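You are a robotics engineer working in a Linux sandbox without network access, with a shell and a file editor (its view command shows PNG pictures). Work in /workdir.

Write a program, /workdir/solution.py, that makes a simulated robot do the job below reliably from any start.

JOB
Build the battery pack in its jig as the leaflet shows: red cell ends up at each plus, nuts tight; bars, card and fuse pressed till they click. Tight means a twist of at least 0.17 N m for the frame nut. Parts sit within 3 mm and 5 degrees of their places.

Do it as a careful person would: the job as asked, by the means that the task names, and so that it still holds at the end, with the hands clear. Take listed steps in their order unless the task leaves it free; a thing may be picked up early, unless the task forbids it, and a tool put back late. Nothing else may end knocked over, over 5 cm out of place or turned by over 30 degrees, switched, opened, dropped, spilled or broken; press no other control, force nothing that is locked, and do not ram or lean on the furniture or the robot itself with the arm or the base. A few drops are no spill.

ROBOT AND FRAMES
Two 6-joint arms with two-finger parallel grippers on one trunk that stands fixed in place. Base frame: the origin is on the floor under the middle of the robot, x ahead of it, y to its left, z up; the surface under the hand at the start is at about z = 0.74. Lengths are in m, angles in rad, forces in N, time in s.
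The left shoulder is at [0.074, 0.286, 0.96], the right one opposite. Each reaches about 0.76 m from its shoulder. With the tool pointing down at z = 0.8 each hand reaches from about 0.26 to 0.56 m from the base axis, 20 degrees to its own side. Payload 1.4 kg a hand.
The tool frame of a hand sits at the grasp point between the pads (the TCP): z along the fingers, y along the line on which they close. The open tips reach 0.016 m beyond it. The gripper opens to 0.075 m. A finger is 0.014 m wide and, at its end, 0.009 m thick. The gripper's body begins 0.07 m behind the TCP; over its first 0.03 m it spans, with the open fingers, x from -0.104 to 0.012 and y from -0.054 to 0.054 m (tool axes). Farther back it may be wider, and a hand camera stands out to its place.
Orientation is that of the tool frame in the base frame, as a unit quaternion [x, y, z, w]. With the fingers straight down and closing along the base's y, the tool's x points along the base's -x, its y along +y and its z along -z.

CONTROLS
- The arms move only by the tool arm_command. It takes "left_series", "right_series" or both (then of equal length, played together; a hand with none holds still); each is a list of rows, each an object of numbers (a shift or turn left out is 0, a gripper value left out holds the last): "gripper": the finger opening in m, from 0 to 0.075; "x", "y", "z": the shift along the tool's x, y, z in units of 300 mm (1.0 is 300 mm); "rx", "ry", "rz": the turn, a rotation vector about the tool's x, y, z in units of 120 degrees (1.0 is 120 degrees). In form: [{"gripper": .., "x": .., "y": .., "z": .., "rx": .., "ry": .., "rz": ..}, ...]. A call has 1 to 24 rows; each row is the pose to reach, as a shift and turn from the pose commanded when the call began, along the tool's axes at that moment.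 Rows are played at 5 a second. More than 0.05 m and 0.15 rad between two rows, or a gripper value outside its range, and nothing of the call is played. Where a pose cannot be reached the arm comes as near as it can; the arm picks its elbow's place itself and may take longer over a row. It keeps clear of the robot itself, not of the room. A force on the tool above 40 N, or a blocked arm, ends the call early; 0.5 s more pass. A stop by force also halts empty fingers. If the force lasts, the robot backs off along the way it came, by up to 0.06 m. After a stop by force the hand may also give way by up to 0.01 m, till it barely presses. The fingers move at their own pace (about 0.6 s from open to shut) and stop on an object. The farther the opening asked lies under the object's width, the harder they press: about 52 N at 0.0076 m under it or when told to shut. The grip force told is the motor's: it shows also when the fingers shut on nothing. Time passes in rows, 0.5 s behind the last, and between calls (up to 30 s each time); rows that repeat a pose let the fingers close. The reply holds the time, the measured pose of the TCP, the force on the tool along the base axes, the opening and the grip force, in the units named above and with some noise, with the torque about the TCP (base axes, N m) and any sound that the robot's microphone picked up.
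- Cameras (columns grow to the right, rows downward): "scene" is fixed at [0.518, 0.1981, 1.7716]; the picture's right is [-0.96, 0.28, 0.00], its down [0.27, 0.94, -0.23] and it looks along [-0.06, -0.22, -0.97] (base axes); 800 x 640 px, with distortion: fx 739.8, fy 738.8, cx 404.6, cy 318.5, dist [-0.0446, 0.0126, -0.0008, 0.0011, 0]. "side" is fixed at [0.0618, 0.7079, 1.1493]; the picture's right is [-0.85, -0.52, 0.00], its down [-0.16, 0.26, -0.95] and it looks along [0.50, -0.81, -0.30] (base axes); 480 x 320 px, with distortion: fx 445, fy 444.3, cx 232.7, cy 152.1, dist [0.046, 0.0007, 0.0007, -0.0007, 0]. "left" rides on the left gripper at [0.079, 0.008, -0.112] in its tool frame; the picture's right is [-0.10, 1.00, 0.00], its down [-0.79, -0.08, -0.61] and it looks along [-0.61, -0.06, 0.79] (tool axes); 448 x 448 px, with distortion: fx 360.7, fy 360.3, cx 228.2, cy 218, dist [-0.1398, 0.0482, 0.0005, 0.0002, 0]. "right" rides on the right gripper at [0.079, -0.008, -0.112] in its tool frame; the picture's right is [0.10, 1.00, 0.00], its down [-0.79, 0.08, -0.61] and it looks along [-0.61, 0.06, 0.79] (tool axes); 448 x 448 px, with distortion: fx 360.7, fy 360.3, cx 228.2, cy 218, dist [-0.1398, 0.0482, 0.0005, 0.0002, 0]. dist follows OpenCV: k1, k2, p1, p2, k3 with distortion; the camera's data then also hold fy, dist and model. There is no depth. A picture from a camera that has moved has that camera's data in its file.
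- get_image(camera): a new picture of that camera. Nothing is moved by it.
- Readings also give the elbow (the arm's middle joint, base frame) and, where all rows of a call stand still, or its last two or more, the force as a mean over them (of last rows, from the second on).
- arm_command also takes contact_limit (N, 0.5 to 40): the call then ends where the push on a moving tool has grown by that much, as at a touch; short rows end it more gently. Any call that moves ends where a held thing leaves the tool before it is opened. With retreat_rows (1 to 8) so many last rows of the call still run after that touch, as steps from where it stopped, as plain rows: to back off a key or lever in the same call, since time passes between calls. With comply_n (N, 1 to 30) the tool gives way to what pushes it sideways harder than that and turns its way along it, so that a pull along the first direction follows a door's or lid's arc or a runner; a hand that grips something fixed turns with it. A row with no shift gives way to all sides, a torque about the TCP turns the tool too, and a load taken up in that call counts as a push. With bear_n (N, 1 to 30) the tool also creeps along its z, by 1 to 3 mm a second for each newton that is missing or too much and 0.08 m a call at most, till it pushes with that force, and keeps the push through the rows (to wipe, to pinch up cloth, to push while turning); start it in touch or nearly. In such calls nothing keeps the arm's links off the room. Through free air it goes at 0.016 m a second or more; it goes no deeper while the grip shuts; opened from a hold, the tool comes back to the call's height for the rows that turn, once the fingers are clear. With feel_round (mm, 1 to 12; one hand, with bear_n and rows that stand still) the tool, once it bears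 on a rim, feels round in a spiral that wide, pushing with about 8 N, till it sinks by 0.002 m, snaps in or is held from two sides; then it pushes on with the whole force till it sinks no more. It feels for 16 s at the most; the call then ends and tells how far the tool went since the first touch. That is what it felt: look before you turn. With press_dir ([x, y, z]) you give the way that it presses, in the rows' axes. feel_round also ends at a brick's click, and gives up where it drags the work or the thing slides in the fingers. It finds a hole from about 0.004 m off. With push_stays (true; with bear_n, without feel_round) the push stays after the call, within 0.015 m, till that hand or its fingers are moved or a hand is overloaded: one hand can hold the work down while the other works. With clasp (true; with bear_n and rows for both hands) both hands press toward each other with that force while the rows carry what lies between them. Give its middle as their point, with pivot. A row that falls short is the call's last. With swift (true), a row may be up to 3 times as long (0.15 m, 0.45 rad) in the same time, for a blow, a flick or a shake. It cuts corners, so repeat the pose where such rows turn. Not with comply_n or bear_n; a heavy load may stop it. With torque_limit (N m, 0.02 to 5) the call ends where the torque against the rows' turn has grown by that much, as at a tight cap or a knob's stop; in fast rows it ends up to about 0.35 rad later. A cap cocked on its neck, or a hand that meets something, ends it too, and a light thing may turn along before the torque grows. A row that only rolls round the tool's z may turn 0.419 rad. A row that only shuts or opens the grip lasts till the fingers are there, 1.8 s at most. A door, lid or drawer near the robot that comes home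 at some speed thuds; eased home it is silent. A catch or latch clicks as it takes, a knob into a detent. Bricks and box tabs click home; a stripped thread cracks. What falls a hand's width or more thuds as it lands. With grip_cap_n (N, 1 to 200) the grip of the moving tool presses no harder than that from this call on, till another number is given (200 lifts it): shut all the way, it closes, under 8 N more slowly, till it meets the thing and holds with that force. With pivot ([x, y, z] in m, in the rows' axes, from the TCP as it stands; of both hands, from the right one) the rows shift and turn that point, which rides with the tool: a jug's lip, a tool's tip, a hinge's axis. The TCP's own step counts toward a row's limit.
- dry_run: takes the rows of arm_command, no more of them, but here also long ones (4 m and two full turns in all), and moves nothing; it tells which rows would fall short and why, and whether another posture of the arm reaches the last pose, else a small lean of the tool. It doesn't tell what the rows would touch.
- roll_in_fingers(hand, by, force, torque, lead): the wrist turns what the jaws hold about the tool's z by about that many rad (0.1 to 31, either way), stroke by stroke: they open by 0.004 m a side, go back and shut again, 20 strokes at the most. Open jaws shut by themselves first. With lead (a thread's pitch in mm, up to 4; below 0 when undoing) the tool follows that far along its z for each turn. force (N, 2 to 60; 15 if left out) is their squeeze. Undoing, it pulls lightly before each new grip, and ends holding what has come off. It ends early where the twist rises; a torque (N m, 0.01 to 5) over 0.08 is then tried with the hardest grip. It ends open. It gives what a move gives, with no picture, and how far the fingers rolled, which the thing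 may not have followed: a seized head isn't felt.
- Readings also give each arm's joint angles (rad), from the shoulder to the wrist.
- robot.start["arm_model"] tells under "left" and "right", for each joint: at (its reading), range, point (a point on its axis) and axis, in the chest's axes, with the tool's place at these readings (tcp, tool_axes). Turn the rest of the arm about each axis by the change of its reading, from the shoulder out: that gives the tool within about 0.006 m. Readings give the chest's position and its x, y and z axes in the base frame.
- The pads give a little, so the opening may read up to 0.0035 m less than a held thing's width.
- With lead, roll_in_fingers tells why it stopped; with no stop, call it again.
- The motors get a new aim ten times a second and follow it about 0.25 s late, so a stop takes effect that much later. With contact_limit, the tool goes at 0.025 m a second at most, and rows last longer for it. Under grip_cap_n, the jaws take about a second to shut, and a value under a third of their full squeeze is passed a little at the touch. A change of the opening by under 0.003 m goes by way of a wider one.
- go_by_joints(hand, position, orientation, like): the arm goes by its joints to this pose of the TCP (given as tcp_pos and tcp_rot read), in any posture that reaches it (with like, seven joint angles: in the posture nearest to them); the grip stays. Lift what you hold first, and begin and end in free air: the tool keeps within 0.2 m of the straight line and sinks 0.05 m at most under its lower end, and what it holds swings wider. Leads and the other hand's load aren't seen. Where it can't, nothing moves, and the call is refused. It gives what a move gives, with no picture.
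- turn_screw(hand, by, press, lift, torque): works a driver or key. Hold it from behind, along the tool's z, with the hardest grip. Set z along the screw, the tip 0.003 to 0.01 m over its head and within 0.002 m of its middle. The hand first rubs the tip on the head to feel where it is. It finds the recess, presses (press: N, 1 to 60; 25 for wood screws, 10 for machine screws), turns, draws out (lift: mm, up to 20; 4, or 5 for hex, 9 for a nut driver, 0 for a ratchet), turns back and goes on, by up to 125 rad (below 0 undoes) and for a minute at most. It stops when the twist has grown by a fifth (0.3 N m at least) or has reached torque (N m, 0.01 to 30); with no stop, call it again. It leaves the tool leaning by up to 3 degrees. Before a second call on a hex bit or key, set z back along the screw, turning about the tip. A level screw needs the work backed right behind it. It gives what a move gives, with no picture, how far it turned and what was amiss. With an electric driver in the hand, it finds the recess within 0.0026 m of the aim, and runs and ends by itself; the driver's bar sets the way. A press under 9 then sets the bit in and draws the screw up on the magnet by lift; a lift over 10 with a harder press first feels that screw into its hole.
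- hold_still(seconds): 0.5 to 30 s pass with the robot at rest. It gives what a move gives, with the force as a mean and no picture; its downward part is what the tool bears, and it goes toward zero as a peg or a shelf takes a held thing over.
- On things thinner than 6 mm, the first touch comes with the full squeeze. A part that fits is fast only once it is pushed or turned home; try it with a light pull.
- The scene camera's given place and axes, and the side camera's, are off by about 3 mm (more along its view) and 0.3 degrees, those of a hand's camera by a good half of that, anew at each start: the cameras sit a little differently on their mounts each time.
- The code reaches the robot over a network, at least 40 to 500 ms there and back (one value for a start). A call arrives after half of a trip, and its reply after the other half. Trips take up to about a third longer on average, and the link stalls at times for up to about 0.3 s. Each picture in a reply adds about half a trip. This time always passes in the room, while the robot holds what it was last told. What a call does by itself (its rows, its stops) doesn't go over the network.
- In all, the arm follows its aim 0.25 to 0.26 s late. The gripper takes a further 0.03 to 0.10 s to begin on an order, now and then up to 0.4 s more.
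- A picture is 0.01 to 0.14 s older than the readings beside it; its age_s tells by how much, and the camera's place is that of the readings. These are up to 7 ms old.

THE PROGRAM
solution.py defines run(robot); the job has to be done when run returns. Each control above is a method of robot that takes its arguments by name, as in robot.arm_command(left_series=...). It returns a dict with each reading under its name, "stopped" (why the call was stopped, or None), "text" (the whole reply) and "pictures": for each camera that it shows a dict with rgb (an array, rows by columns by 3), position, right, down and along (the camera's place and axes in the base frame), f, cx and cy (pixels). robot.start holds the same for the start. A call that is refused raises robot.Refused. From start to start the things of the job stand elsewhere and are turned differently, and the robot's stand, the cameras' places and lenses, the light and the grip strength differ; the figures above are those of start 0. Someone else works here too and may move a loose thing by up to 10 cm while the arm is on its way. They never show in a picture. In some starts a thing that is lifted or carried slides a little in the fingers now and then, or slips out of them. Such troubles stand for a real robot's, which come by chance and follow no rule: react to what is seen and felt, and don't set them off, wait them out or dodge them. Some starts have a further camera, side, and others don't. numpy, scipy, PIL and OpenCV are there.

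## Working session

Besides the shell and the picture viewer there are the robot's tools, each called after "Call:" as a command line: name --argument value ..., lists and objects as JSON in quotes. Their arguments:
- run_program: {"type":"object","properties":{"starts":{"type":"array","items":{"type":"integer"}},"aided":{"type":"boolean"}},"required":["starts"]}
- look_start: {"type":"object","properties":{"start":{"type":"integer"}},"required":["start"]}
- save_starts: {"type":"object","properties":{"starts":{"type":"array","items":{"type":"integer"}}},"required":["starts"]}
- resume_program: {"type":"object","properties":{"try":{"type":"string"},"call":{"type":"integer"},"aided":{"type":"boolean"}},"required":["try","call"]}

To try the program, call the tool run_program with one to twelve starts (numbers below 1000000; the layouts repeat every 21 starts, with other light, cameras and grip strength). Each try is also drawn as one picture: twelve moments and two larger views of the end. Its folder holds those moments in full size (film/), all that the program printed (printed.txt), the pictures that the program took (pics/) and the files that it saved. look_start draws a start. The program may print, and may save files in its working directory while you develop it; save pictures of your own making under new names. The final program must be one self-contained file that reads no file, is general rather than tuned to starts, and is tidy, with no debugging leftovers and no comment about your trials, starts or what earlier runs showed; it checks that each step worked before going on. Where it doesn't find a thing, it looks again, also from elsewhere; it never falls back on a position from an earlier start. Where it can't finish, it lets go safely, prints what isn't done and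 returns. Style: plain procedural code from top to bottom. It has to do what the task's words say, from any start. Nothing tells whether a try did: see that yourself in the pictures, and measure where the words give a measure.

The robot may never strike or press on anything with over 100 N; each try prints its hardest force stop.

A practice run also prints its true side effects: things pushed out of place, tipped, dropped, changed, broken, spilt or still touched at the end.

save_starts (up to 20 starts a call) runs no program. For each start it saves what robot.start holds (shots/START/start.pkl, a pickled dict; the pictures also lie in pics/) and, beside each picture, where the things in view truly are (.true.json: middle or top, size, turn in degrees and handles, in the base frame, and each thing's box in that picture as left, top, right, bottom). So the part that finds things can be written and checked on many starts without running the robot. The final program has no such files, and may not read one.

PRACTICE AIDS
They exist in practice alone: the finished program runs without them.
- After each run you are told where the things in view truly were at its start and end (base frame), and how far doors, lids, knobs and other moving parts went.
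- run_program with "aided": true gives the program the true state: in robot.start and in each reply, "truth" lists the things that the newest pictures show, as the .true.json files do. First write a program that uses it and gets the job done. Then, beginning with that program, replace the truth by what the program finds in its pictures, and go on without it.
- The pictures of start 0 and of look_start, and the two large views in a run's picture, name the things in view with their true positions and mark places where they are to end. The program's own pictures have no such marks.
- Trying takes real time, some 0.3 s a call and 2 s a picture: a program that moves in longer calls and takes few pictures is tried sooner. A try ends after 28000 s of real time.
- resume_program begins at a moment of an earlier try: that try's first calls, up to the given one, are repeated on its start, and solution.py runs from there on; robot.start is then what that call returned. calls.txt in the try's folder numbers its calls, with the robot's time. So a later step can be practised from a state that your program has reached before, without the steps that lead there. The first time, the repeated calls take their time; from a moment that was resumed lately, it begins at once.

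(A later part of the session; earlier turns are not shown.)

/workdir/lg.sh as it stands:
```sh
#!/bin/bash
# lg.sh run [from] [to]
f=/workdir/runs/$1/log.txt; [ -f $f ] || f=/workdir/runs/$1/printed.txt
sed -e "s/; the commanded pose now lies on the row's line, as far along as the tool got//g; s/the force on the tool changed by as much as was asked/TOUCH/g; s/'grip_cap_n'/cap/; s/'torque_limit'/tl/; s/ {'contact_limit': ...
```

```bash
cd /workdir; W=150 ./lg.sh 032_start297 | sed -n '/SEAT nut 309/,/SEAT nut 529/p' | grep "tl\|in?\|TROUBLE\|PICK\|lower" | sed 's/ d\[[^]]*\] got\[[^]]*\]//; s/ F\[[^]]*\]//' | cut -c1-130 | head -70
```

```text
PICK w23 to holder lean 0.00 nut right at[292.3 108.0 740.6] cost 0.2 legs 1 pitch 15/15 pad[0.0 0 11.0]
      lower nut [-0.1 -0.1 14.9] -> [0.3 -0.3 5.0][0 0.3 -0.2]
      in? True nut out 5.3 [0.6 0.1 5.3][0.0 0.2 0]
      in? True nut out 5.3 [0.5 -0.2 5.3][-1.0 0.1 0]
  506 t946 r n23 Mz0.04 G12 gap22.1 {cap: 15, tl: 0.11} 
      in? False nut out 4.9 [0.1 0.1 4.9][0 0 0]
  512 t960 r n23 Mz0.02 G13 gap21.9 {cap: 15, tl: 0.11} 
      in? False nut out 4.6 [0.1 0.1 4.6][0 0 0]
  518 t975 r n23 Mz0.01 G14 gap21.9 {cap: 15, tl: 0.11} 
      in? False nut out 4.2 [0.2 0.1 4.2][0 0 0]
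  522 t988 r n23 Mz0.10 G12 gap21.4 {cap: 15, tl: 0.11} 
      in? False nut out 3.8 [0.1 0.1 3.8][0 0 0]
  528 t1002 r n23 Mz0.04 G12 gap21.9 {cap: 15, tl: 0.11} 
      in? False nut out 3.3 [0.1 0 3.3][0 0 0]
  532 t1014 r n23 Mz0.06 G10 gap22.1 {cap: 15, tl: 0.11} 
      in? False nut out 2.8 [0.1 0 2.8][0 0 0]
  536 t1026 r n23 Mz0.06 G12 gap21.6 {cap: 15, tl: 0.11} 
      in? False nut out 2.3 [0.1 0 2.3][0 0 0]
  542 t1041 r n23 Mz0.04 G13 gap21.8 {cap: 15, tl: 0.11} 
      in? False nut out 1.8 [0.1 0 1.8][0 0 0]
  546 t1054 r n23 Mz0.02 G12 gap21.7 {cap: 15, tl: 0.11} 
      in? False nut out 1.3 [0.1 0 1.3][0 0 0]
  551 t1066 r n23 Mz0.08 G13 gap21.9 {cap: 15, tl: 0.11} 
      in? False nut out 0.8 [0.1 0 0.8][0 0 0]
  556 t1080 r n23 Mz0.02 G13 gap22.1 {cap: 15, tl: 0.11} 
      in? False nut out 0.3 [0.0 0 0.3][0 0 0]
  561 t1093 r n23 Mz0.08 G13 gap21.4 {cap: 15, tl: 0.11} 
      in? True nut out -0.2 [0.1 0.1 -0.2][0 0 0]
  565 t1108 r n24 Mz0.24 G33 gap21.2 {cap: 36, tl: 0.26} 
  571 t1116 r n23 Mz-0.01 G14 gap21.2 {cap: 15, tl: 0.11} the torque grew by the amount asked the torqu
  575 t1127 r n24 Mz0.18 G33 gap21.2 {cap: 36, tl: 0.26} 
  579 t1133 r n23 Mz0.00 G15 gap21.5 {cap: 15, tl: 0.11} the torque grew by the amount asked the torque
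  584 t1145 r n24 Mz0.16 G32 gap20.9 {cap: 36, tl: 0.26} 
  589 t1152 r n23 Mz-0.03 G15 gap21.6 {cap: 15, tl: 0.11} the torque grew by the amount asked the torqu
  594 t1164 r n24 Mz0.14 G29 gap21.3 {cap: 36, tl: 0.26} 
TROUBLE the nut is not fast in its place
      in? True nut out -0.3 [0.0 0 -0.3][0 0 0]
  614 t1191 r n23 Mz0.07 G12 gap21.7 {cap: 15, tl: 0.11} the torque grew by the amount asked the torque
  620 t1204 r n24 Mz0.15 G32 gap21.0 {cap: 36, tl: 0.26} 
  625 t1211 r n23 Mz-0.07 G14 gap21.7 {cap: 15, tl: 0.11} the torque grew by the amount asked the torq
  630 t1223 r n24 Mz0.05 G29 gap21.4 {cap: 36, tl: 0.26} 
  635 t1231 r n23 Mz-0.01 G13 gap21.9 {cap: 15, tl: 0.11} the torque grew by the amount asked the torq
  640 t1242 r n24 Mz0.10 G29 gap21.3 {cap: 36, tl: 0.26} 
  645 t1250 r n23 Mz0.01 G14 gap21.6 {cap: 15, tl: 0.11} the torque grew by the amount asked the torqu
  651 t1262 r n24 Mz0.05 G29 gap21.4 {cap: 36, tl: 0.26} 
  655 t1269 r n23 Mz-0.04 G13 gap21.8 {cap: 15, tl: 0.11} the torque grew by the amount asked the torqu
  660 t1280 r n24 Mz-0.02 G30 gap21.6 {cap: 36, tl: 0.26} 
  666 t1289 r n23 Mz0.01 G12 gap21.7 {cap: 15, tl: 0.11} the torque grew by the amount asked the torque 
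  672 t1301 r n24 Mz-0.05 G30 gap21.6 {cap: 36, tl: 0.26} 
  678 t1310 r n23 Mz-0.01 G12 gap22.1 {cap: 15, tl: 0.11} the torque grew by the amount asked the torqu
  683 t1322 r n24 Mz-0.01 G30 gap21.1 {cap: 36, tl: 0.26} 
  689 t1331 r n23 Mz-0.01 G9 gap21.9 {cap: 15, tl: 0.11} the torque grew by the amount asked the torque
  695 t1345 r n24 Mz-0.08 G31 gap21.6 {cap: 36, tl: 0.26} 
  700 t1351 r n23 Mz-0.04 G15 gap23.2 {cap: 15, tl: 0.11} the torque grew by the amount asked the torq
  705 t1362 r n24 Mz-0.07 G32 gap21.7 {cap: 36, tl: 0.26} 
  709 t1368 r n23 Mz-0.04 G17 gap23.1 {cap: 15, tl: 0.11} the torque grew by the amount asked the torq
TROUBLE the nut is not fast in its place
      in? True nut out -0.4 [0.0 0.1 -0.4][0 0 0]
  730 t1396 r n23 Mz-0.03 G14 gap23.2 {cap: 15, tl: 0.11} the torque grew by the amount asked the tor
  735 t1402 r n24 Mz-0.01 G33 gap22.7 {cap: 36, tl: 0.26} the torque grew by the amount asked the torqu
      in? True nut out -0.2 [0.0 0.1 -0.2][0 0 0]
      in? True nut out -0.3 [0.0 0.1 -0.3][0 0 0]
```

```bash
cd /workdir && wc -l src/*.py && cat src/j_skills.py
```

```text
    81 src/a_geom.py
   155 src/b_parts.py
   200 src/c_filter.py
    13 src/col.py
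   280 src/d_vision.py
   325 src/e_find.py
   387 src/f_plan.py
   203 src/g_move.py
    29 src/h_seats.py
   150 src/i_look.py
   382 src/j_skills.py
  2205 total

# ---------------------------------------------------------------- handling a part

JOLTED = np.array([1, 1, 1.5, 0.03, 0.03, 0.02])
# Where to aim, try by try, across and along the holder.
AIMS = np.array([(0, 0), (0, 0), (-1.3, 0), (1.3, 0), (0, 1.2), (0, -1.2)])
# A slanting hand slides ahead as it touches, so a thin part that is held by its edges is aimed short of its slot.
SHORT_AIMS = np.array([(-1.2, 0), (-2.4, 0), (-0.2, 0), (-1.6, 0.8), (-1.6, -0.8), (-3.6, 0), (0.8, 0), (-2.6, -0.8),
                       (-2.6, 0.8), (-4.8, 0)])
# The path on which the holder is slid over the jig's rim.
ZIGZAG = np.c_[6 * np.sin(np.arange(1, 25) * np.pi / 4), np.minimum(7, 10 * np.sin(np.arange(1, 25) * np.pi / 24)), np.zeros(24)]
NUT_GAP = 40
# The squeeze (N) and the twist (N m) with which a nut is run down, and with which it is tightened.
RUNNING, TIGHTENING = (15, 0.11), (36, 0.26)
ROCKING = np.outer([0] * 8 + [3, 6, 6, 3, 0, -3, -6, -6, -3, 0, 0], (1, 0, 0))


def look_at(arm, thing, doubt):
    loosen(thing, doubt)
    return look(arm)


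def approach(arm, thing, tool, gap):
    """Brings a hand over a pose on a part, and makes sure that the part is still there."""
    before = where(thing)
    travel(arm, raised(before @ tool, HOVER), gap)
    shot = look_at(arm, thing, NUDGED * (1 if thing.parent is world.table else 0.2))
    if thing.not_at and thing.parent is world.table:
        # A part that went astray may lie in another way than it seemed to from afar.
        search(shot, thing, RESTS[thing.kind], 1.05)
    if thing.found and thing.seen is False:
        lose(thing)
    shift = offset(before, where(thing))
    if not thing.found or length(shift[:3]) > 10 or length(shift[3:]) > 0.25:
        raise Trouble(f"the {thing.kind} is not where it was")
    servo(arm, raised(where(thing) @ tool, 20), 2.5, 0.03)
    look(arm)


def lift(arm, height=HOVER):
    check_move(arm, go(arm, raised(where(arm), height), 15))


def pull_out(arm, holder):
    """Draws a part gently out of the pack, and lets go of it if the pack would come along."""
    thing, goal = arm.held, raised(arm.read, 7)
    for _ in range(5):
        if not play(arm, between(arm.read, goal, 0.7), contact_limit=3)["stopped"] or goal[2, 3] - arm.read[2, 3] < 2.5:
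            return
    leave_on(arm, holder)
    set_fingers(arm, thing.width + 2 * SLACK)
    for seat in world.seats:
        seat.presses = 0
    raise Trouble(f"the {thing.kind} is stuck in the pack")


def pick(leg):
    arm, thing, wider = leg.arm, leg.thing, np.array([8, 4, 0])
    costs = crowding(np.array([where(thing) @ leg.grip] * 3), leg.width + wider, room_around(thing))
    gap = leg.width + 2 * SLACK + wider[np.minimum(costs, 9).argmin()]
    approach(arm, thing, leg.grip, gap)
    servo(arm, where(thing) @ leg.grip, 0.8)
    miss = offset(where(thing) @ leg.grip, where(arm)) * (1, 0, 1, 0, 1, 0)
    set_fingers(arm, 0)
    if abs(arm.gap + 1.5 - leg.width) > 3.5 or arm.gap < 1:
        set_fingers(arm, gap)
        lose(thing)
        raise Trouble(f"the fingers missed the {thing.kind}")
    base = thing.parent
    aside, roll = (0.15, 0.01 + leg.roll / 2) if leg.width > 7 else (1, 0.06)
    lean = 0.012 if base is world.table and not thing.not_at else 0.025
    settle(thing, arm, np.linalg.inv(moved(leg.grip, miss)), [0.5, aside, 0.5, roll, lean, 0.01], PADS)
    arm.held, thing.width, thing.not_at = thing, leg.width, []
    if base.kind == "holder":
        pull_out(arm, base)
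    lift(arm)


def hand_over(arm, spot, height, aim=(0, 0)):
    """The pose of a hand that holds its part so high over a spot."""
    return pose((*where(spot.base)[:2, :2] @ aim, height)) @ where(spot.base) @ spot.held @ np.linalg.inv(arm.held.local)


def line_up(arm, spot, aim, rim):
    """Brings the held part to just over the rim of its spot, going by the hand's camera."""
    thing = arm.held
    if spot.base.kind == "holder":
        loosen(spot.base, IN_PLAY)
    look(arm)
    if not np.isfinite(strain(arm, hand_over(arm, spot, spot.short), 0.4)) or not thing.seen:
        raise Trouble(f"the {thing.kind} has shifted too far in the fingers")
    servo(arm, hand_over(arm, spot, rim + 5, aim), 1.5)
    look(arm)
    servo(arm, hand_over(arm, spot, rim + 2.5, aim), 0.6, 0.008, 5)


def standing_out(thing, spot):
    """How high the part's highest-riding end stands above its place."""
    corners = np.vstack(thing.shape.corners) * (not is_round(thing.kind))
    return (apply(where(thing), corners) - apply(pose_of(spot), corners))[:, 2].max()


def is_in(thing, spot, height):
    return standing_out(thing, spot) < height and length(where(thing)[:2, 3] - pose_of(spot)[:2, 3]) < 4.5


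def feel_way(arm, spot):
    """Slides the held part about on the rim of its spot, with a light push, till it drops in."""
    if arm.held.kind != "holder":
        bear_down(arm, 8, feel_round=4)
        return
    lengthwise = np.sign(offset(where(arm.held), pose_of(spot))[1])
    for sign in lengthwise, -lengthwise, lengthwise, -lengthwise:
        if standing_out(arm.held, spot) > 3.2:
            back = offset(where(arm.held), pose_of(spot))[:3] * (1, 1, 0)
            shifts = sign * ZIGZAG + np.minimum(np.linspace(0, 4, 24), 1)[:, None] * back
            bear_down(arm, 4, shifts @ pose_of(spot)[:3, :3].T)


def sink_in(arm, spot):
    """Lowers the held part into a spot, and aims anew where it stays on the rim. A cell, or a thin part
    that is held by its edges, would tip in the fingers if it felt for its way."""
    thing, clicks, rim = arm.held, world.clicks, spot.depth + bool(spot.short)
    is_cell, by_edges = thing.kind.endswith("cell"), thing.kind in LEANS and thing.width > THIN
    # A cell's foot can be seen only while it is above its neighbours, and a long part may have tipped.
    high = thing.kind.endswith(("cell", "holder", "frame")) and np.isfinite(strain(arm, hand_over(arm, spot, 70)))
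    entry = 70 if high else spot.depth + 20
    travel(arm, hand_over(arm, spot, entry))
    for aim in SHORT_AIMS if by_edges else AIMS:
        line_up(arm, spot, aim, rim)
        lower(arm, standing_out(thing, spot) + (2 if thing.kind == "holder" else 0.5) - spot.short)
        if standing_out(thing, spot) > spot.rest and not is_cell and not by_edges:
            feel_way(arm, spot)
        look(arm)
        if is_in(thing, spot, spot.rest) or world.clicks > clicks:
            return
        rim = np.clip(standing_out(thing, spot) - 1, rim, spot.depth + 4)
        lift(arm, (entry if is_cell else rim + 10) - standing_out(thing, spot))
    raise Trouble(f"the {thing.kind} does not go into its place")


def leave_on(arm, base):
    thing, arm.held = arm.held, None
    settle(thing, base, np.linalg.inv(where(base)) @ where(thing), JOLTED)


def note_seated(thing, spot, height=0):
    settle(thing, spot.base, raised(spot.local, height), JOLTED * (1, 1, 1 + height / 2, 1, 2, 1))


def let_go(arm, spot, clicked=False):
    thing = arm.held
    ease_off(arm)
    leave_on(arm, spot.base)
    if spot.base is world.table:
        settle(thing, spot.base, spot.local, NUDGED)
    elif clicked or thing.kind in LEANS:
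        note_seated(thing, spot, 0 if clicked or spot.base.kind in FIXED else 2)
    set_fingers(arm, thing.width + 2 * SLACK)
    unsettle(arm)
    lift(arm, 25)
    look(arm)


def put_down(arm, spot):
    if spot.depth:
        sink_in(arm, spot)
    else:
        travel(arm, hand_over(arm, spot, 20))
        look(arm)
        servo(arm, hand_over(arm, spot, 11), 2.5)
        lower(arm, 13)
    let_go(arm, spot)


def stroke(arm, nut, angles, squeeze, twist):
    """Grips a nut, turns it clockwise through these angles and lets go. Tells what stopped the turn."""
    axis, start = pose(where(nut)[:3, 3]), where(arm)
    path = [axis @ pose((0, 0, -0.3 * angle), (0, 0, -angle)) @ np.linalg.inv(axis) @ start for angle in angles]
    reply = play(arm, [arm.read] + [reading_for(arm, tool) for tool in path], 0, grip_cap_n=squeeze, torque_limit=twist)
    play(arm, [arm.read], NUT_GAP, grip_cap_n=200)
    unsettle(arm)
    return reply["stopped"] or ""


def swing(arm, nut, spot, yaws, end):
    """Turns an open hand round a nut to one of these yaws, and looks at it."""
    tools = round_nut(nut, yaws)
    now = (tools[:, :3, 0] @ where(arm)[:3, 0]).argmax()
    steps = np.linspace(now, end, abs(end - now) // 2 + 2).round().astype(int)
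    check_move(arm, play(arm, [reading_for(arm, tools[k]) for k in steps[1:]], swift=True))
    loosen(spot.base, 3 * IN_PLAY)
    height = np.clip(nut.local[2, 3] - spot.local[2, 3], 0, spot.rest)
    settle(nut, spot.base, raised(spot.local, height), [0.3, 0.3, 0.8, 0.005, 0.005, 0])
    look(arm)


def tighten(nut, spot):
    """Runs down a nut that sits on its post with a light grip, and then tightens it slowly with a firm one."""
    arm, yaws = plan_strokes(nut)
    entry = strain(arm, raised(round_nut(nut, yaws), HOVER)).argmin()
    approach(arm, nut, np.linalg.inv(where(nut)) @ round_nut(nut, yaws)[entry], NUT_GAP)
    servo(arm, round_nut(nut, yaws)[entry], 1.5)
    for end in len(yaws) - 1, len(yaws) // 2, 0:
        swing(arm, nut, spot, yaws, end)
    down = tight = False
    for _ in range(450 // len(yaws)):
        if tight or nut.misses:
            break
        servo(arm, round_nut(nut, yaws)[0], 1.2, 0.02, 2)
        stop = stroke(arm, nut, 0.02 * np.arange(1, 24), *TIGHTENING) if down else stroke(arm, nut, yaws[0] - yaws[1:], *RUNNING)
        swing(arm, nut, spot, yaws, 0)
        tight = down and ("torque" in stop or "twist" in stop) and is_in(nut, spot, 3)
        down = bool(stop) or not down and is_in(nut, spot, 0)
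    swing(arm, nut, spot, yaws, entry)
    lift(arm)
    return tight


def thumb(thing, spot):
    """Presses on a part with the shut fingers, and rocks it across the holder."""
    arm, tool = plan_press(thing)
    approach(arm, thing, tool, 0)
    servo(arm, raised(where(thing) @ tool, 3), 0.7)
    clicks = world.clicks
    lower(arm, 8)
    if world.clicks == clicks:
        bear_down(arm, 25, ROCKING @ where(thing)[:3, :3].T)
    if world.clicks > clicks:
        note_seated(thing, spot)
    lift(arm, 25)
    look_at(arm, thing, JOLTED * (world.clicks <= clicks))


def install(arm, seat, spot):
    """Puts the held part in its seat."""
    thing, clicks = arm.held, world.clicks
    sink_in(arm, spot)
    if seat.clicks and world.clicks == clicks and not spot.short:
        bear_down(arm, 20, feel_round=3)
    seat.part, seat.spot, seat.presses = thing, spot, 0
    let_go(arm, spot, world.clicks > clicks)


def has_clicked(seat):
    return seat.clicks and world.clicks > sum(other.clicks for other in world.seats if other.done)


def is_waiting(seat):
    """Tells if a part sits in its seat, and has only to be made fast. A nut is never taken off again."""
    thing = seat.part
    return bool(thing) and (has_clicked(seat) or thing.found and is_in(thing, seat.spot, seat.rest)
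                            and (seat.presses < 4 or thing.kind == "nut"))


def fasten(seat):
    """Screws or presses home the part that sits in a seat. If a click is still missing, a part
    that went in before it may have come loose, so those are pressed again too."""
    thing = seat.part
    seat.presses += 1

    def is_home():
        return has_clicked(seat) if seat.clicks else thing.seen is not False and is_in(thing, seat.spot, 2.5)

    if thing.kind != "nut" and not is_home():
        thumb(thing, seat.spot)
    for other in world.seats if seat.presses == 3 and is_in(thing, seat.spot, 1.5) else []:
        if other.done and other.clicks and not is_home():
            thumb(other.part, other.spot)
    if thing.kind == "nut" and not tighten(thing, seat.spot) or not is_home():
        raise Trouble(f"the {thing.kind} is not fast in its place")
    settle(thing, seat.spot.base, seat.spot.local, [1, 1, 0.3, 0.005, 0.005, 0.005])
    seat.done = thing.found = True


def drag(thing):
    """Slides a part that no grasp can take to where there is more room and reach."""
    way = plan_drag(thing)
    if way is None:
        lose(thing)
        raise Trouble(f"the {thing.kind} cannot be reached")
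    arm = way.arm
    approach(arm, thing, way.tool, 0)
    servo(arm, raised(where(thing) @ way.tool, 3 * way.pressed), 1.2)
    start = where(arm)
    if way.pressed:
        lower(arm, 8)
        bear_down(arm, 6, np.linspace(0, 1, 24)[:, None] * (reading_for(arm, pose(way.shift) @ where(arm)) - arm.read)[:3, 3])
    else:
        go(arm, pose(way.shift) @ start, 5, contact_limit=12)
        go(arm, pose(-5 * way.shift / length(way.shift)) @ where(arm))
    went = (where(arm) - start)[:3, 3] * (1, 1, 0)
    settle(thing, world.table, np.linalg.inv(where(world.table)) @ pose(went) @ where(thing), 2 * NUDGED)
    lift(arm, 25)
    shot = look(arm)
    if where(thing)[2, 2] < 0.85 or not thing.seen:
        thing.seen = None
        search_all(shot, [thing], None, [1.05])


def note_trouble(trouble):
    print(trouble)
    for arm in world.arms:
        arm.failures.append(where(arm))


def clear_hands():
    """After a trouble: sets down what a hand still holds, and takes the hands up."""
    for arm in world.arms:
        for _ in range(2):
            if arm.held and has_hold(arm):
                try:
                    lift(arm, 25)
                    put_down(arm, spare_spot(arm))
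                except world.faults as trouble:
                    note_trouble(trouble)
        if arm.held:
            thing = arm.held
            if has_hold(arm):
                go(arm, raised(where(arm), table_level() - where(arm)[2, 3]), 3, contact_limit=5)
            leave_on(arm, world.table)
            lose(thing)
            set_fingers(arm, thing.width + 2 * SLACK)
        if where(arm)[2, 3] < table_level() + 130:
            go(arm, raised(where(arm), HOVER), 15)


def advance(seat):
    """Takes the next step toward filling a seat."""
    if is_waiting(seat):
        fasten(seat)
        return
    survey()
    things = [thing for thing in known() if thing.kind == seat.kind and is_loose(thing)]
    if is_waiting(seat):
        return
    if not things:
        raise Trouble(f"no {seat.kind} is to be seen")
    leg = choose_leg(things, seat) or plan_fetch(things[0])
    if leg is None:
        drag(things[0])
        return
    pick(leg)
    if leg.spot is None:
        look(leg.arm)
        put_down(leg.arm, spare_spot(leg.arm))
    elif leg.spot.base.kind == seat.base:
        install(leg.arm, seat, leg.spot)
    else:
        put_down(leg.arm, leg.spot)


def attempt(step, *arguments):
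    """Runs a step, and frees the hands if it goes wrong."""
    try:
        step(*arguments)
    except world.faults as trouble:
        note_trouble(trouble)
        clear_hands()


def fill_seats():
    """Fills the seats in their order, as far as that works."""
    while not all(seat.done for seat in world.seats):
        seat = next(seat for seat in world.seats if not seat.done)
        if seat.tries == 18:
            return
        seat.tries += 1
        attempt(advance, seat)


def run(robot):
    try:
        set_up(robot)
        attempt(get_bearings)
        fill_seats()
        for arm in 2 * world.arms:
            attempt(park, arm)
    except world.faults as trouble:
        print(trouble)
    left = [seat.kind for seat in world.seats if not seat.done]
    print("Not done: " + ", ".join(left) if left else "The battery pack is built.")
```

```bash
cd /workdir && cat src/g_move.py src/h_seats.py
```

```text
# ---------------------------------------------------------------- moving

ROW_UNITS = np.repeat([300, 120 * DEG], 3)
STIFFNESS = 1000 * np.array([400, 400, 400, 20, 18, 9])  # of the joints, in N mm a rad


def call(control, **arguments):
    """Calls the robot, and keeps count of the catches that have been heard to take and not to let go."""
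    reply = getattr(world.robot, control)(**arguments)
    heard = reply["text"].partition("heard:")[2].split("\n")[0]
    world.clicks += heard.count("snap") + heard.count("click") - heard.count("pop")
    return reply


def command(**arguments):
    """Moves the arms and takes in their readings."""
    reply = call("arm_command", **arguments)
    for arm in world.arms:
        note_pose(arm, read_pose(reply, arm.name))
        arm.gap = 1000 * reply[arm.name + "_finger_gap"]
        arm.force, arm.moment = np.array(reply[arm.name + "_wrist_force"]), 1000 * np.array(reply[arm.name + "_moment"])
    return reply


def rows_for(origin, readings):
    """The rows that lead through these poses; the turn may grow beyond half a circle."""
    steps = np.array([offset(origin, reading) for reading in readings])
    for before, turn in zip(steps[:, 3:], steps[1:, 3:]):
        if length(turn - before) > np.pi:
            turn *= 1 - 2 * np.pi / length(turn)
    return [dict(zip(("x", "y", "z", "rx", "ry", "rz"), map(float, step / ROW_UNITS))) for step in steps]


def play(arm, readings, gap=None, told=None, **options):
    """Moves a hand through poses that are given as the robot reads them. A hand under load is not
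    where it was last told to be."""
    origins = [arm.read if told is None else told, *readings]
    for start in range(0, len(readings), 24):
        rows = rows_for(origins[start], readings[start:start + 24])
        if gap is not None:
            rows[0]["gripper"] = float(np.clip(gap, 0, 75)) / 1000
        reply = command(**{arm.name + "_series": rows}, **options)
        if reply["stopped"] or "out of reach" in reply["text"]:
            break
    return reply


def between(start, end, step=35.0, turn=0.12):
    """Poses in a straight line after start and up to end."""
    motion = offset(start, end)
    count = int(max(length(motion[:3]) / step, length(motion[3:]) / turn)) + 1
    return [moved(start, motion * (k + 1) / count) for k in range(count)]


def go(arm, target, step=35.0, gap=None, **options):
    """Moves a hand straight to where it truly is at the target."""
    goal = reading_for(arm, target)
    return play(arm, between(arm.read, goal, step) + [goal], gap, **options)


def has_hold(arm):
    return arm.gap > max(arm.held.width - 5, 1)


def check_hold(arm):
    if arm.held and not has_hold(arm):
        raise Trouble(f"the {arm.held.kind} slipped out of the fingers")


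def check_move(arm, reply):
    check_hold(arm)
    if reply["stopped"]:
        raise Trouble(f"the {arm.name} arm was stopped: {reply['stopped']}")


def servo(arm, target, within, turn=0.012, tries=4):
    """Corrects a hand till its grasp point, or the foot of what it holds, is at the target.
    The joints stick a little, so the wrist is left alone once it is near enough."""
    point = arm.held.local[:3, 3] if arm.held else np.zeros(3)
    for _ in range(tries):
        shift = apply(target, point) - apply(where(arm), point)
        if length(shift) > 80:
            break
        if length(offset(where(arm), target)[3:]) > turn or length(shift) > 6:
            goal = reading_for(arm, target)
        elif length(shift * (1, 1, 0.6)) > within:
            joints = joints_for(arm, arm.read)
            motions = motions_at(arm, joints)[:, :3]
            joints[:3] += np.linalg.solve(motions[:3] + np.cross(motions[3:].T, apply(arm.read, point)).T, shift)
            goal = tool_at(arm, joints)
        else:
            break
        check_move(arm, play(arm, between(arm.read, goal, 10) + [goal]))
        if length(arm.force) > 12:
            break
    if length(apply(target, point) - apply(where(arm), point)) > within + 4 or length(arm.force) > 12:
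        raise Trouble(f"the {arm.name} hand is held up")


def spaced(arm, joints, step, turn):
    """Read poses along a path of joint angles, as far apart as a row may be."""
    poses = tool_at(arm, joints)
    motions = np.array([offset(a, b) for a, b in zip(poses, poses[1:])])
    rows = np.r_[0, np.cumsum(np.maximum(length(motions[:, :3]) / step, length(motions[:, 3:]) / turn))]
    shares = np.linspace(0, 1, int(rows[-1]) + 3)[1:]
    marks = rows[-1] * np.minimum(shares * 1.1, 0.5 + shares / 2)
    return tool_at(arm, np.transpose([np.interp(marks, rows, angle) for angle in joints.T]))


def park_pose(arm):
    return pointing_down((200, arm.side * 520, 980), arm.side * 50 * DEG)


def path_depth(arm, joints, room):
    """How deep the hand and its load come into the room that other things need."""
    reads = tool_at(arm, joints)
    tools = np.array([locate_hand(arm, read)[0] for read in reads])
    points = hand_points(tools, np.full(len(tools), max(arm.gap, 30)))
    if arm.held:
        # A long load may tip in the fingers.
        load = np.array([apply(tool @ arm.held.local, arm.held.shape.edges[::3, :3]) for tool in tools])
        load[..., 2] -= 0.25 * np.maximum(length((load - tools[:, None, :3, 3])[..., :2]) - 30, 0)
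        points = np.hstack([points, load])
    body = min(*body_room(reads[[0, -1]]), 180) - body_room(reads).min()
    return max((room[map_cells(points)] + table_level() - points[..., 2]).max(), body - 3)


def route(arm, target):
    """Joint angles that lead up, over everything and down to the target, by the lowest clear way."""
    start, room = where(arm), room_around()[-1]
    ends = [joints_for(arm, arm.read), joints_to_reach(arm, target)]
    drawn_in = joints_for(arm, pointing_down((330, arm.side * 300, 940)))
    shares, ways = np.linspace(0, 1, 41)[:, None], []
    for lift, pull in sorted(lattice(np.arange(0, 141, 20), (0, 0.3, 0.6, 1)), key=lambda way: way @ (1, 150)):
        level = min(start[2, 3], target[2, 3]) + lift
        up, down = (joints_to_reach(arm, np.array([raised(end, share * max(0, level - end[2, 3])) for share in shares[::4, 0]]))
                    for end in (start, target))
        over = up[-1] + shares * (down[-1] - up[-1])
        over[:, 1:5] += pull * np.sin(np.pi * shares) * (drawn_in - over)[:, 1:5]
        up, over, down = (np.clip(part, *(arm.limits + [[0.02], [-0.02]])) for part in (up, over, down))
        ways.append((path_depth(arm, over, room), np.vstack([ends[0], up[1:-1], over, down[-2:0:-1], ends[1]])))
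        if ways[-1][0] <= 0:
            break
    return min(ways, key=lambda way: way[0])[1]


def sweep(arm, joints, gap=None):
    check_move(arm, play(arm, spaced(arm, joints, *((28, 0.11) if arm.held else (40, 0.125))), gap))


def park(arm):
    if length(where(arm)[:3, 3] - park_pose(arm)[:3, 3]) > 100:
        sweep(arm, route(arm, park_pose(arm)))


def travel(arm, target, gap=None):
    """Takes a hand to a pose in free air, with the other one out of the way."""
    for other in world.arms:
        if other is not arm:
            park(other)
    for _ in range(3):
        sweep(arm, route(arm, target), gap)
        if length(offset(where(arm), target)[:3]) < 35:
            return
    raise Trouble(f"the {arm.name} hand does not get there")


def set_fingers(arm, gap):
    return play(arm, [arm.read] * 3, gap)


def lower(arm, depth):
    """Sinks a hand slowly till it touches, or by this much. Friction in the joints can pass for a
    touch, so it tries on till the hand sinks no more."""
    floor = where(arm)[2, 3] - depth
    for attempt in range(10):
        height = where(arm)[2, 3]
        goal = reading_for(arm, raised(where(arm), floor - height))
        reply = play(arm, between(arm.read, goal, 1.3), contact_limit=7 if attempt and arm.force[2] < 1.5 else 5)
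        check_hold(arm)
        if where(arm)[2, 3] < floor + 1.5 or attempt and height - where(arm)[2, 3] < 0.7 or not reply["stopped"]:
            break


def ease_off(arm):
    """Takes back the push that a hand keeps up. The load on its soft joints tells where it is told to be."""
    for _ in range(4):
        if length(arm.force) > 4:
            joints = joints_for(arm, arm.read)
            torques = np.r_[arm.force, arm.moment + np.cross(arm.read[:3, 3], arm.force)] @ motions_at(arm, joints)
            told = tool_at(arm, joints - 0.6 * torques / STIFFNESS)
            play(arm, between(told, arm.read, 10, 0.06) + [arm.read], told=told)


def bear_down(arm, force, shifts=np.zeros((10, 3)), **options):
    """Presses straight down with this force while the hand goes through these shifts, and eases off."""
    down = [-float(part) for part in where(arm)[2, :3]]
    play(arm, [pose(shift) @ arm.read for shift in shifts], bear_n=force, press_dir=down, **options)
    ease_off(arm)
    unsettle(arm)
    loosen(first("holder"), 2 * IN_PLAY)
    check_hold(arm)

# ---------------------------------------------------------------- the leaflet

def seat(kind, base, at, depth, rest, clicks=False):
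    """Where a part goes on another one, how far it sinks into it on the way, and by how much at the
    most it stands out when it has found its way in."""
    return Record(kind=kind, base=base, local=pose(at), depth=depth, rest=rest, clicks=clicks, part=None, tries=0, done=False)


def leaflet_steps():
    cells = [seat(kind, "holder", (ROW, POCKETS[i], 4.5), 13.2, 4)
             for kind, pockets in (("plus cell", (0, 1, 4, 5)), ("minus cell", (2, 3, 6, 7))) for i in pockets]
    return [seat("holder", "jig", (0, 0, 11.2), 6.8, 4.7), *cells,
            seat("frame", "holder", (ROW, 0, 61.6), 26.4, 3.5),
            *[seat("nut", "holder", (ROW, y, 74.1), 13.9, 10) for y in POSTS],
            *[seat(kind, "holder", (ROW, y, 70.7), 3.9, 3, True)
              for kind, y in (("blue bar", -67.2), ("yellow bar", 0), ("red bar", 67.2))],
            seat("card", "holder", (-18.7, -35.1, 4), 13.7, 10, True),
            seat("fuse", "holder", (-18.7, 50.1, 6.5), 11.2, 9, True)]


def spot_on(base, local, depth=0, rest=0, lean=0):
    """A place for a part. One that is held leaning there is let go a little short of it."""
    held = local @ pose((0, 0, 3), (0, lean, 0)) @ pose((0, 0, -3))
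    return Record(base=base, local=local, depth=depth, rest=rest + 4 * abs(lean), lean=lean, held=held, short=4 * bool(lean))


def pose_of(spot):
    return where(spot.base) @ spot.local
```

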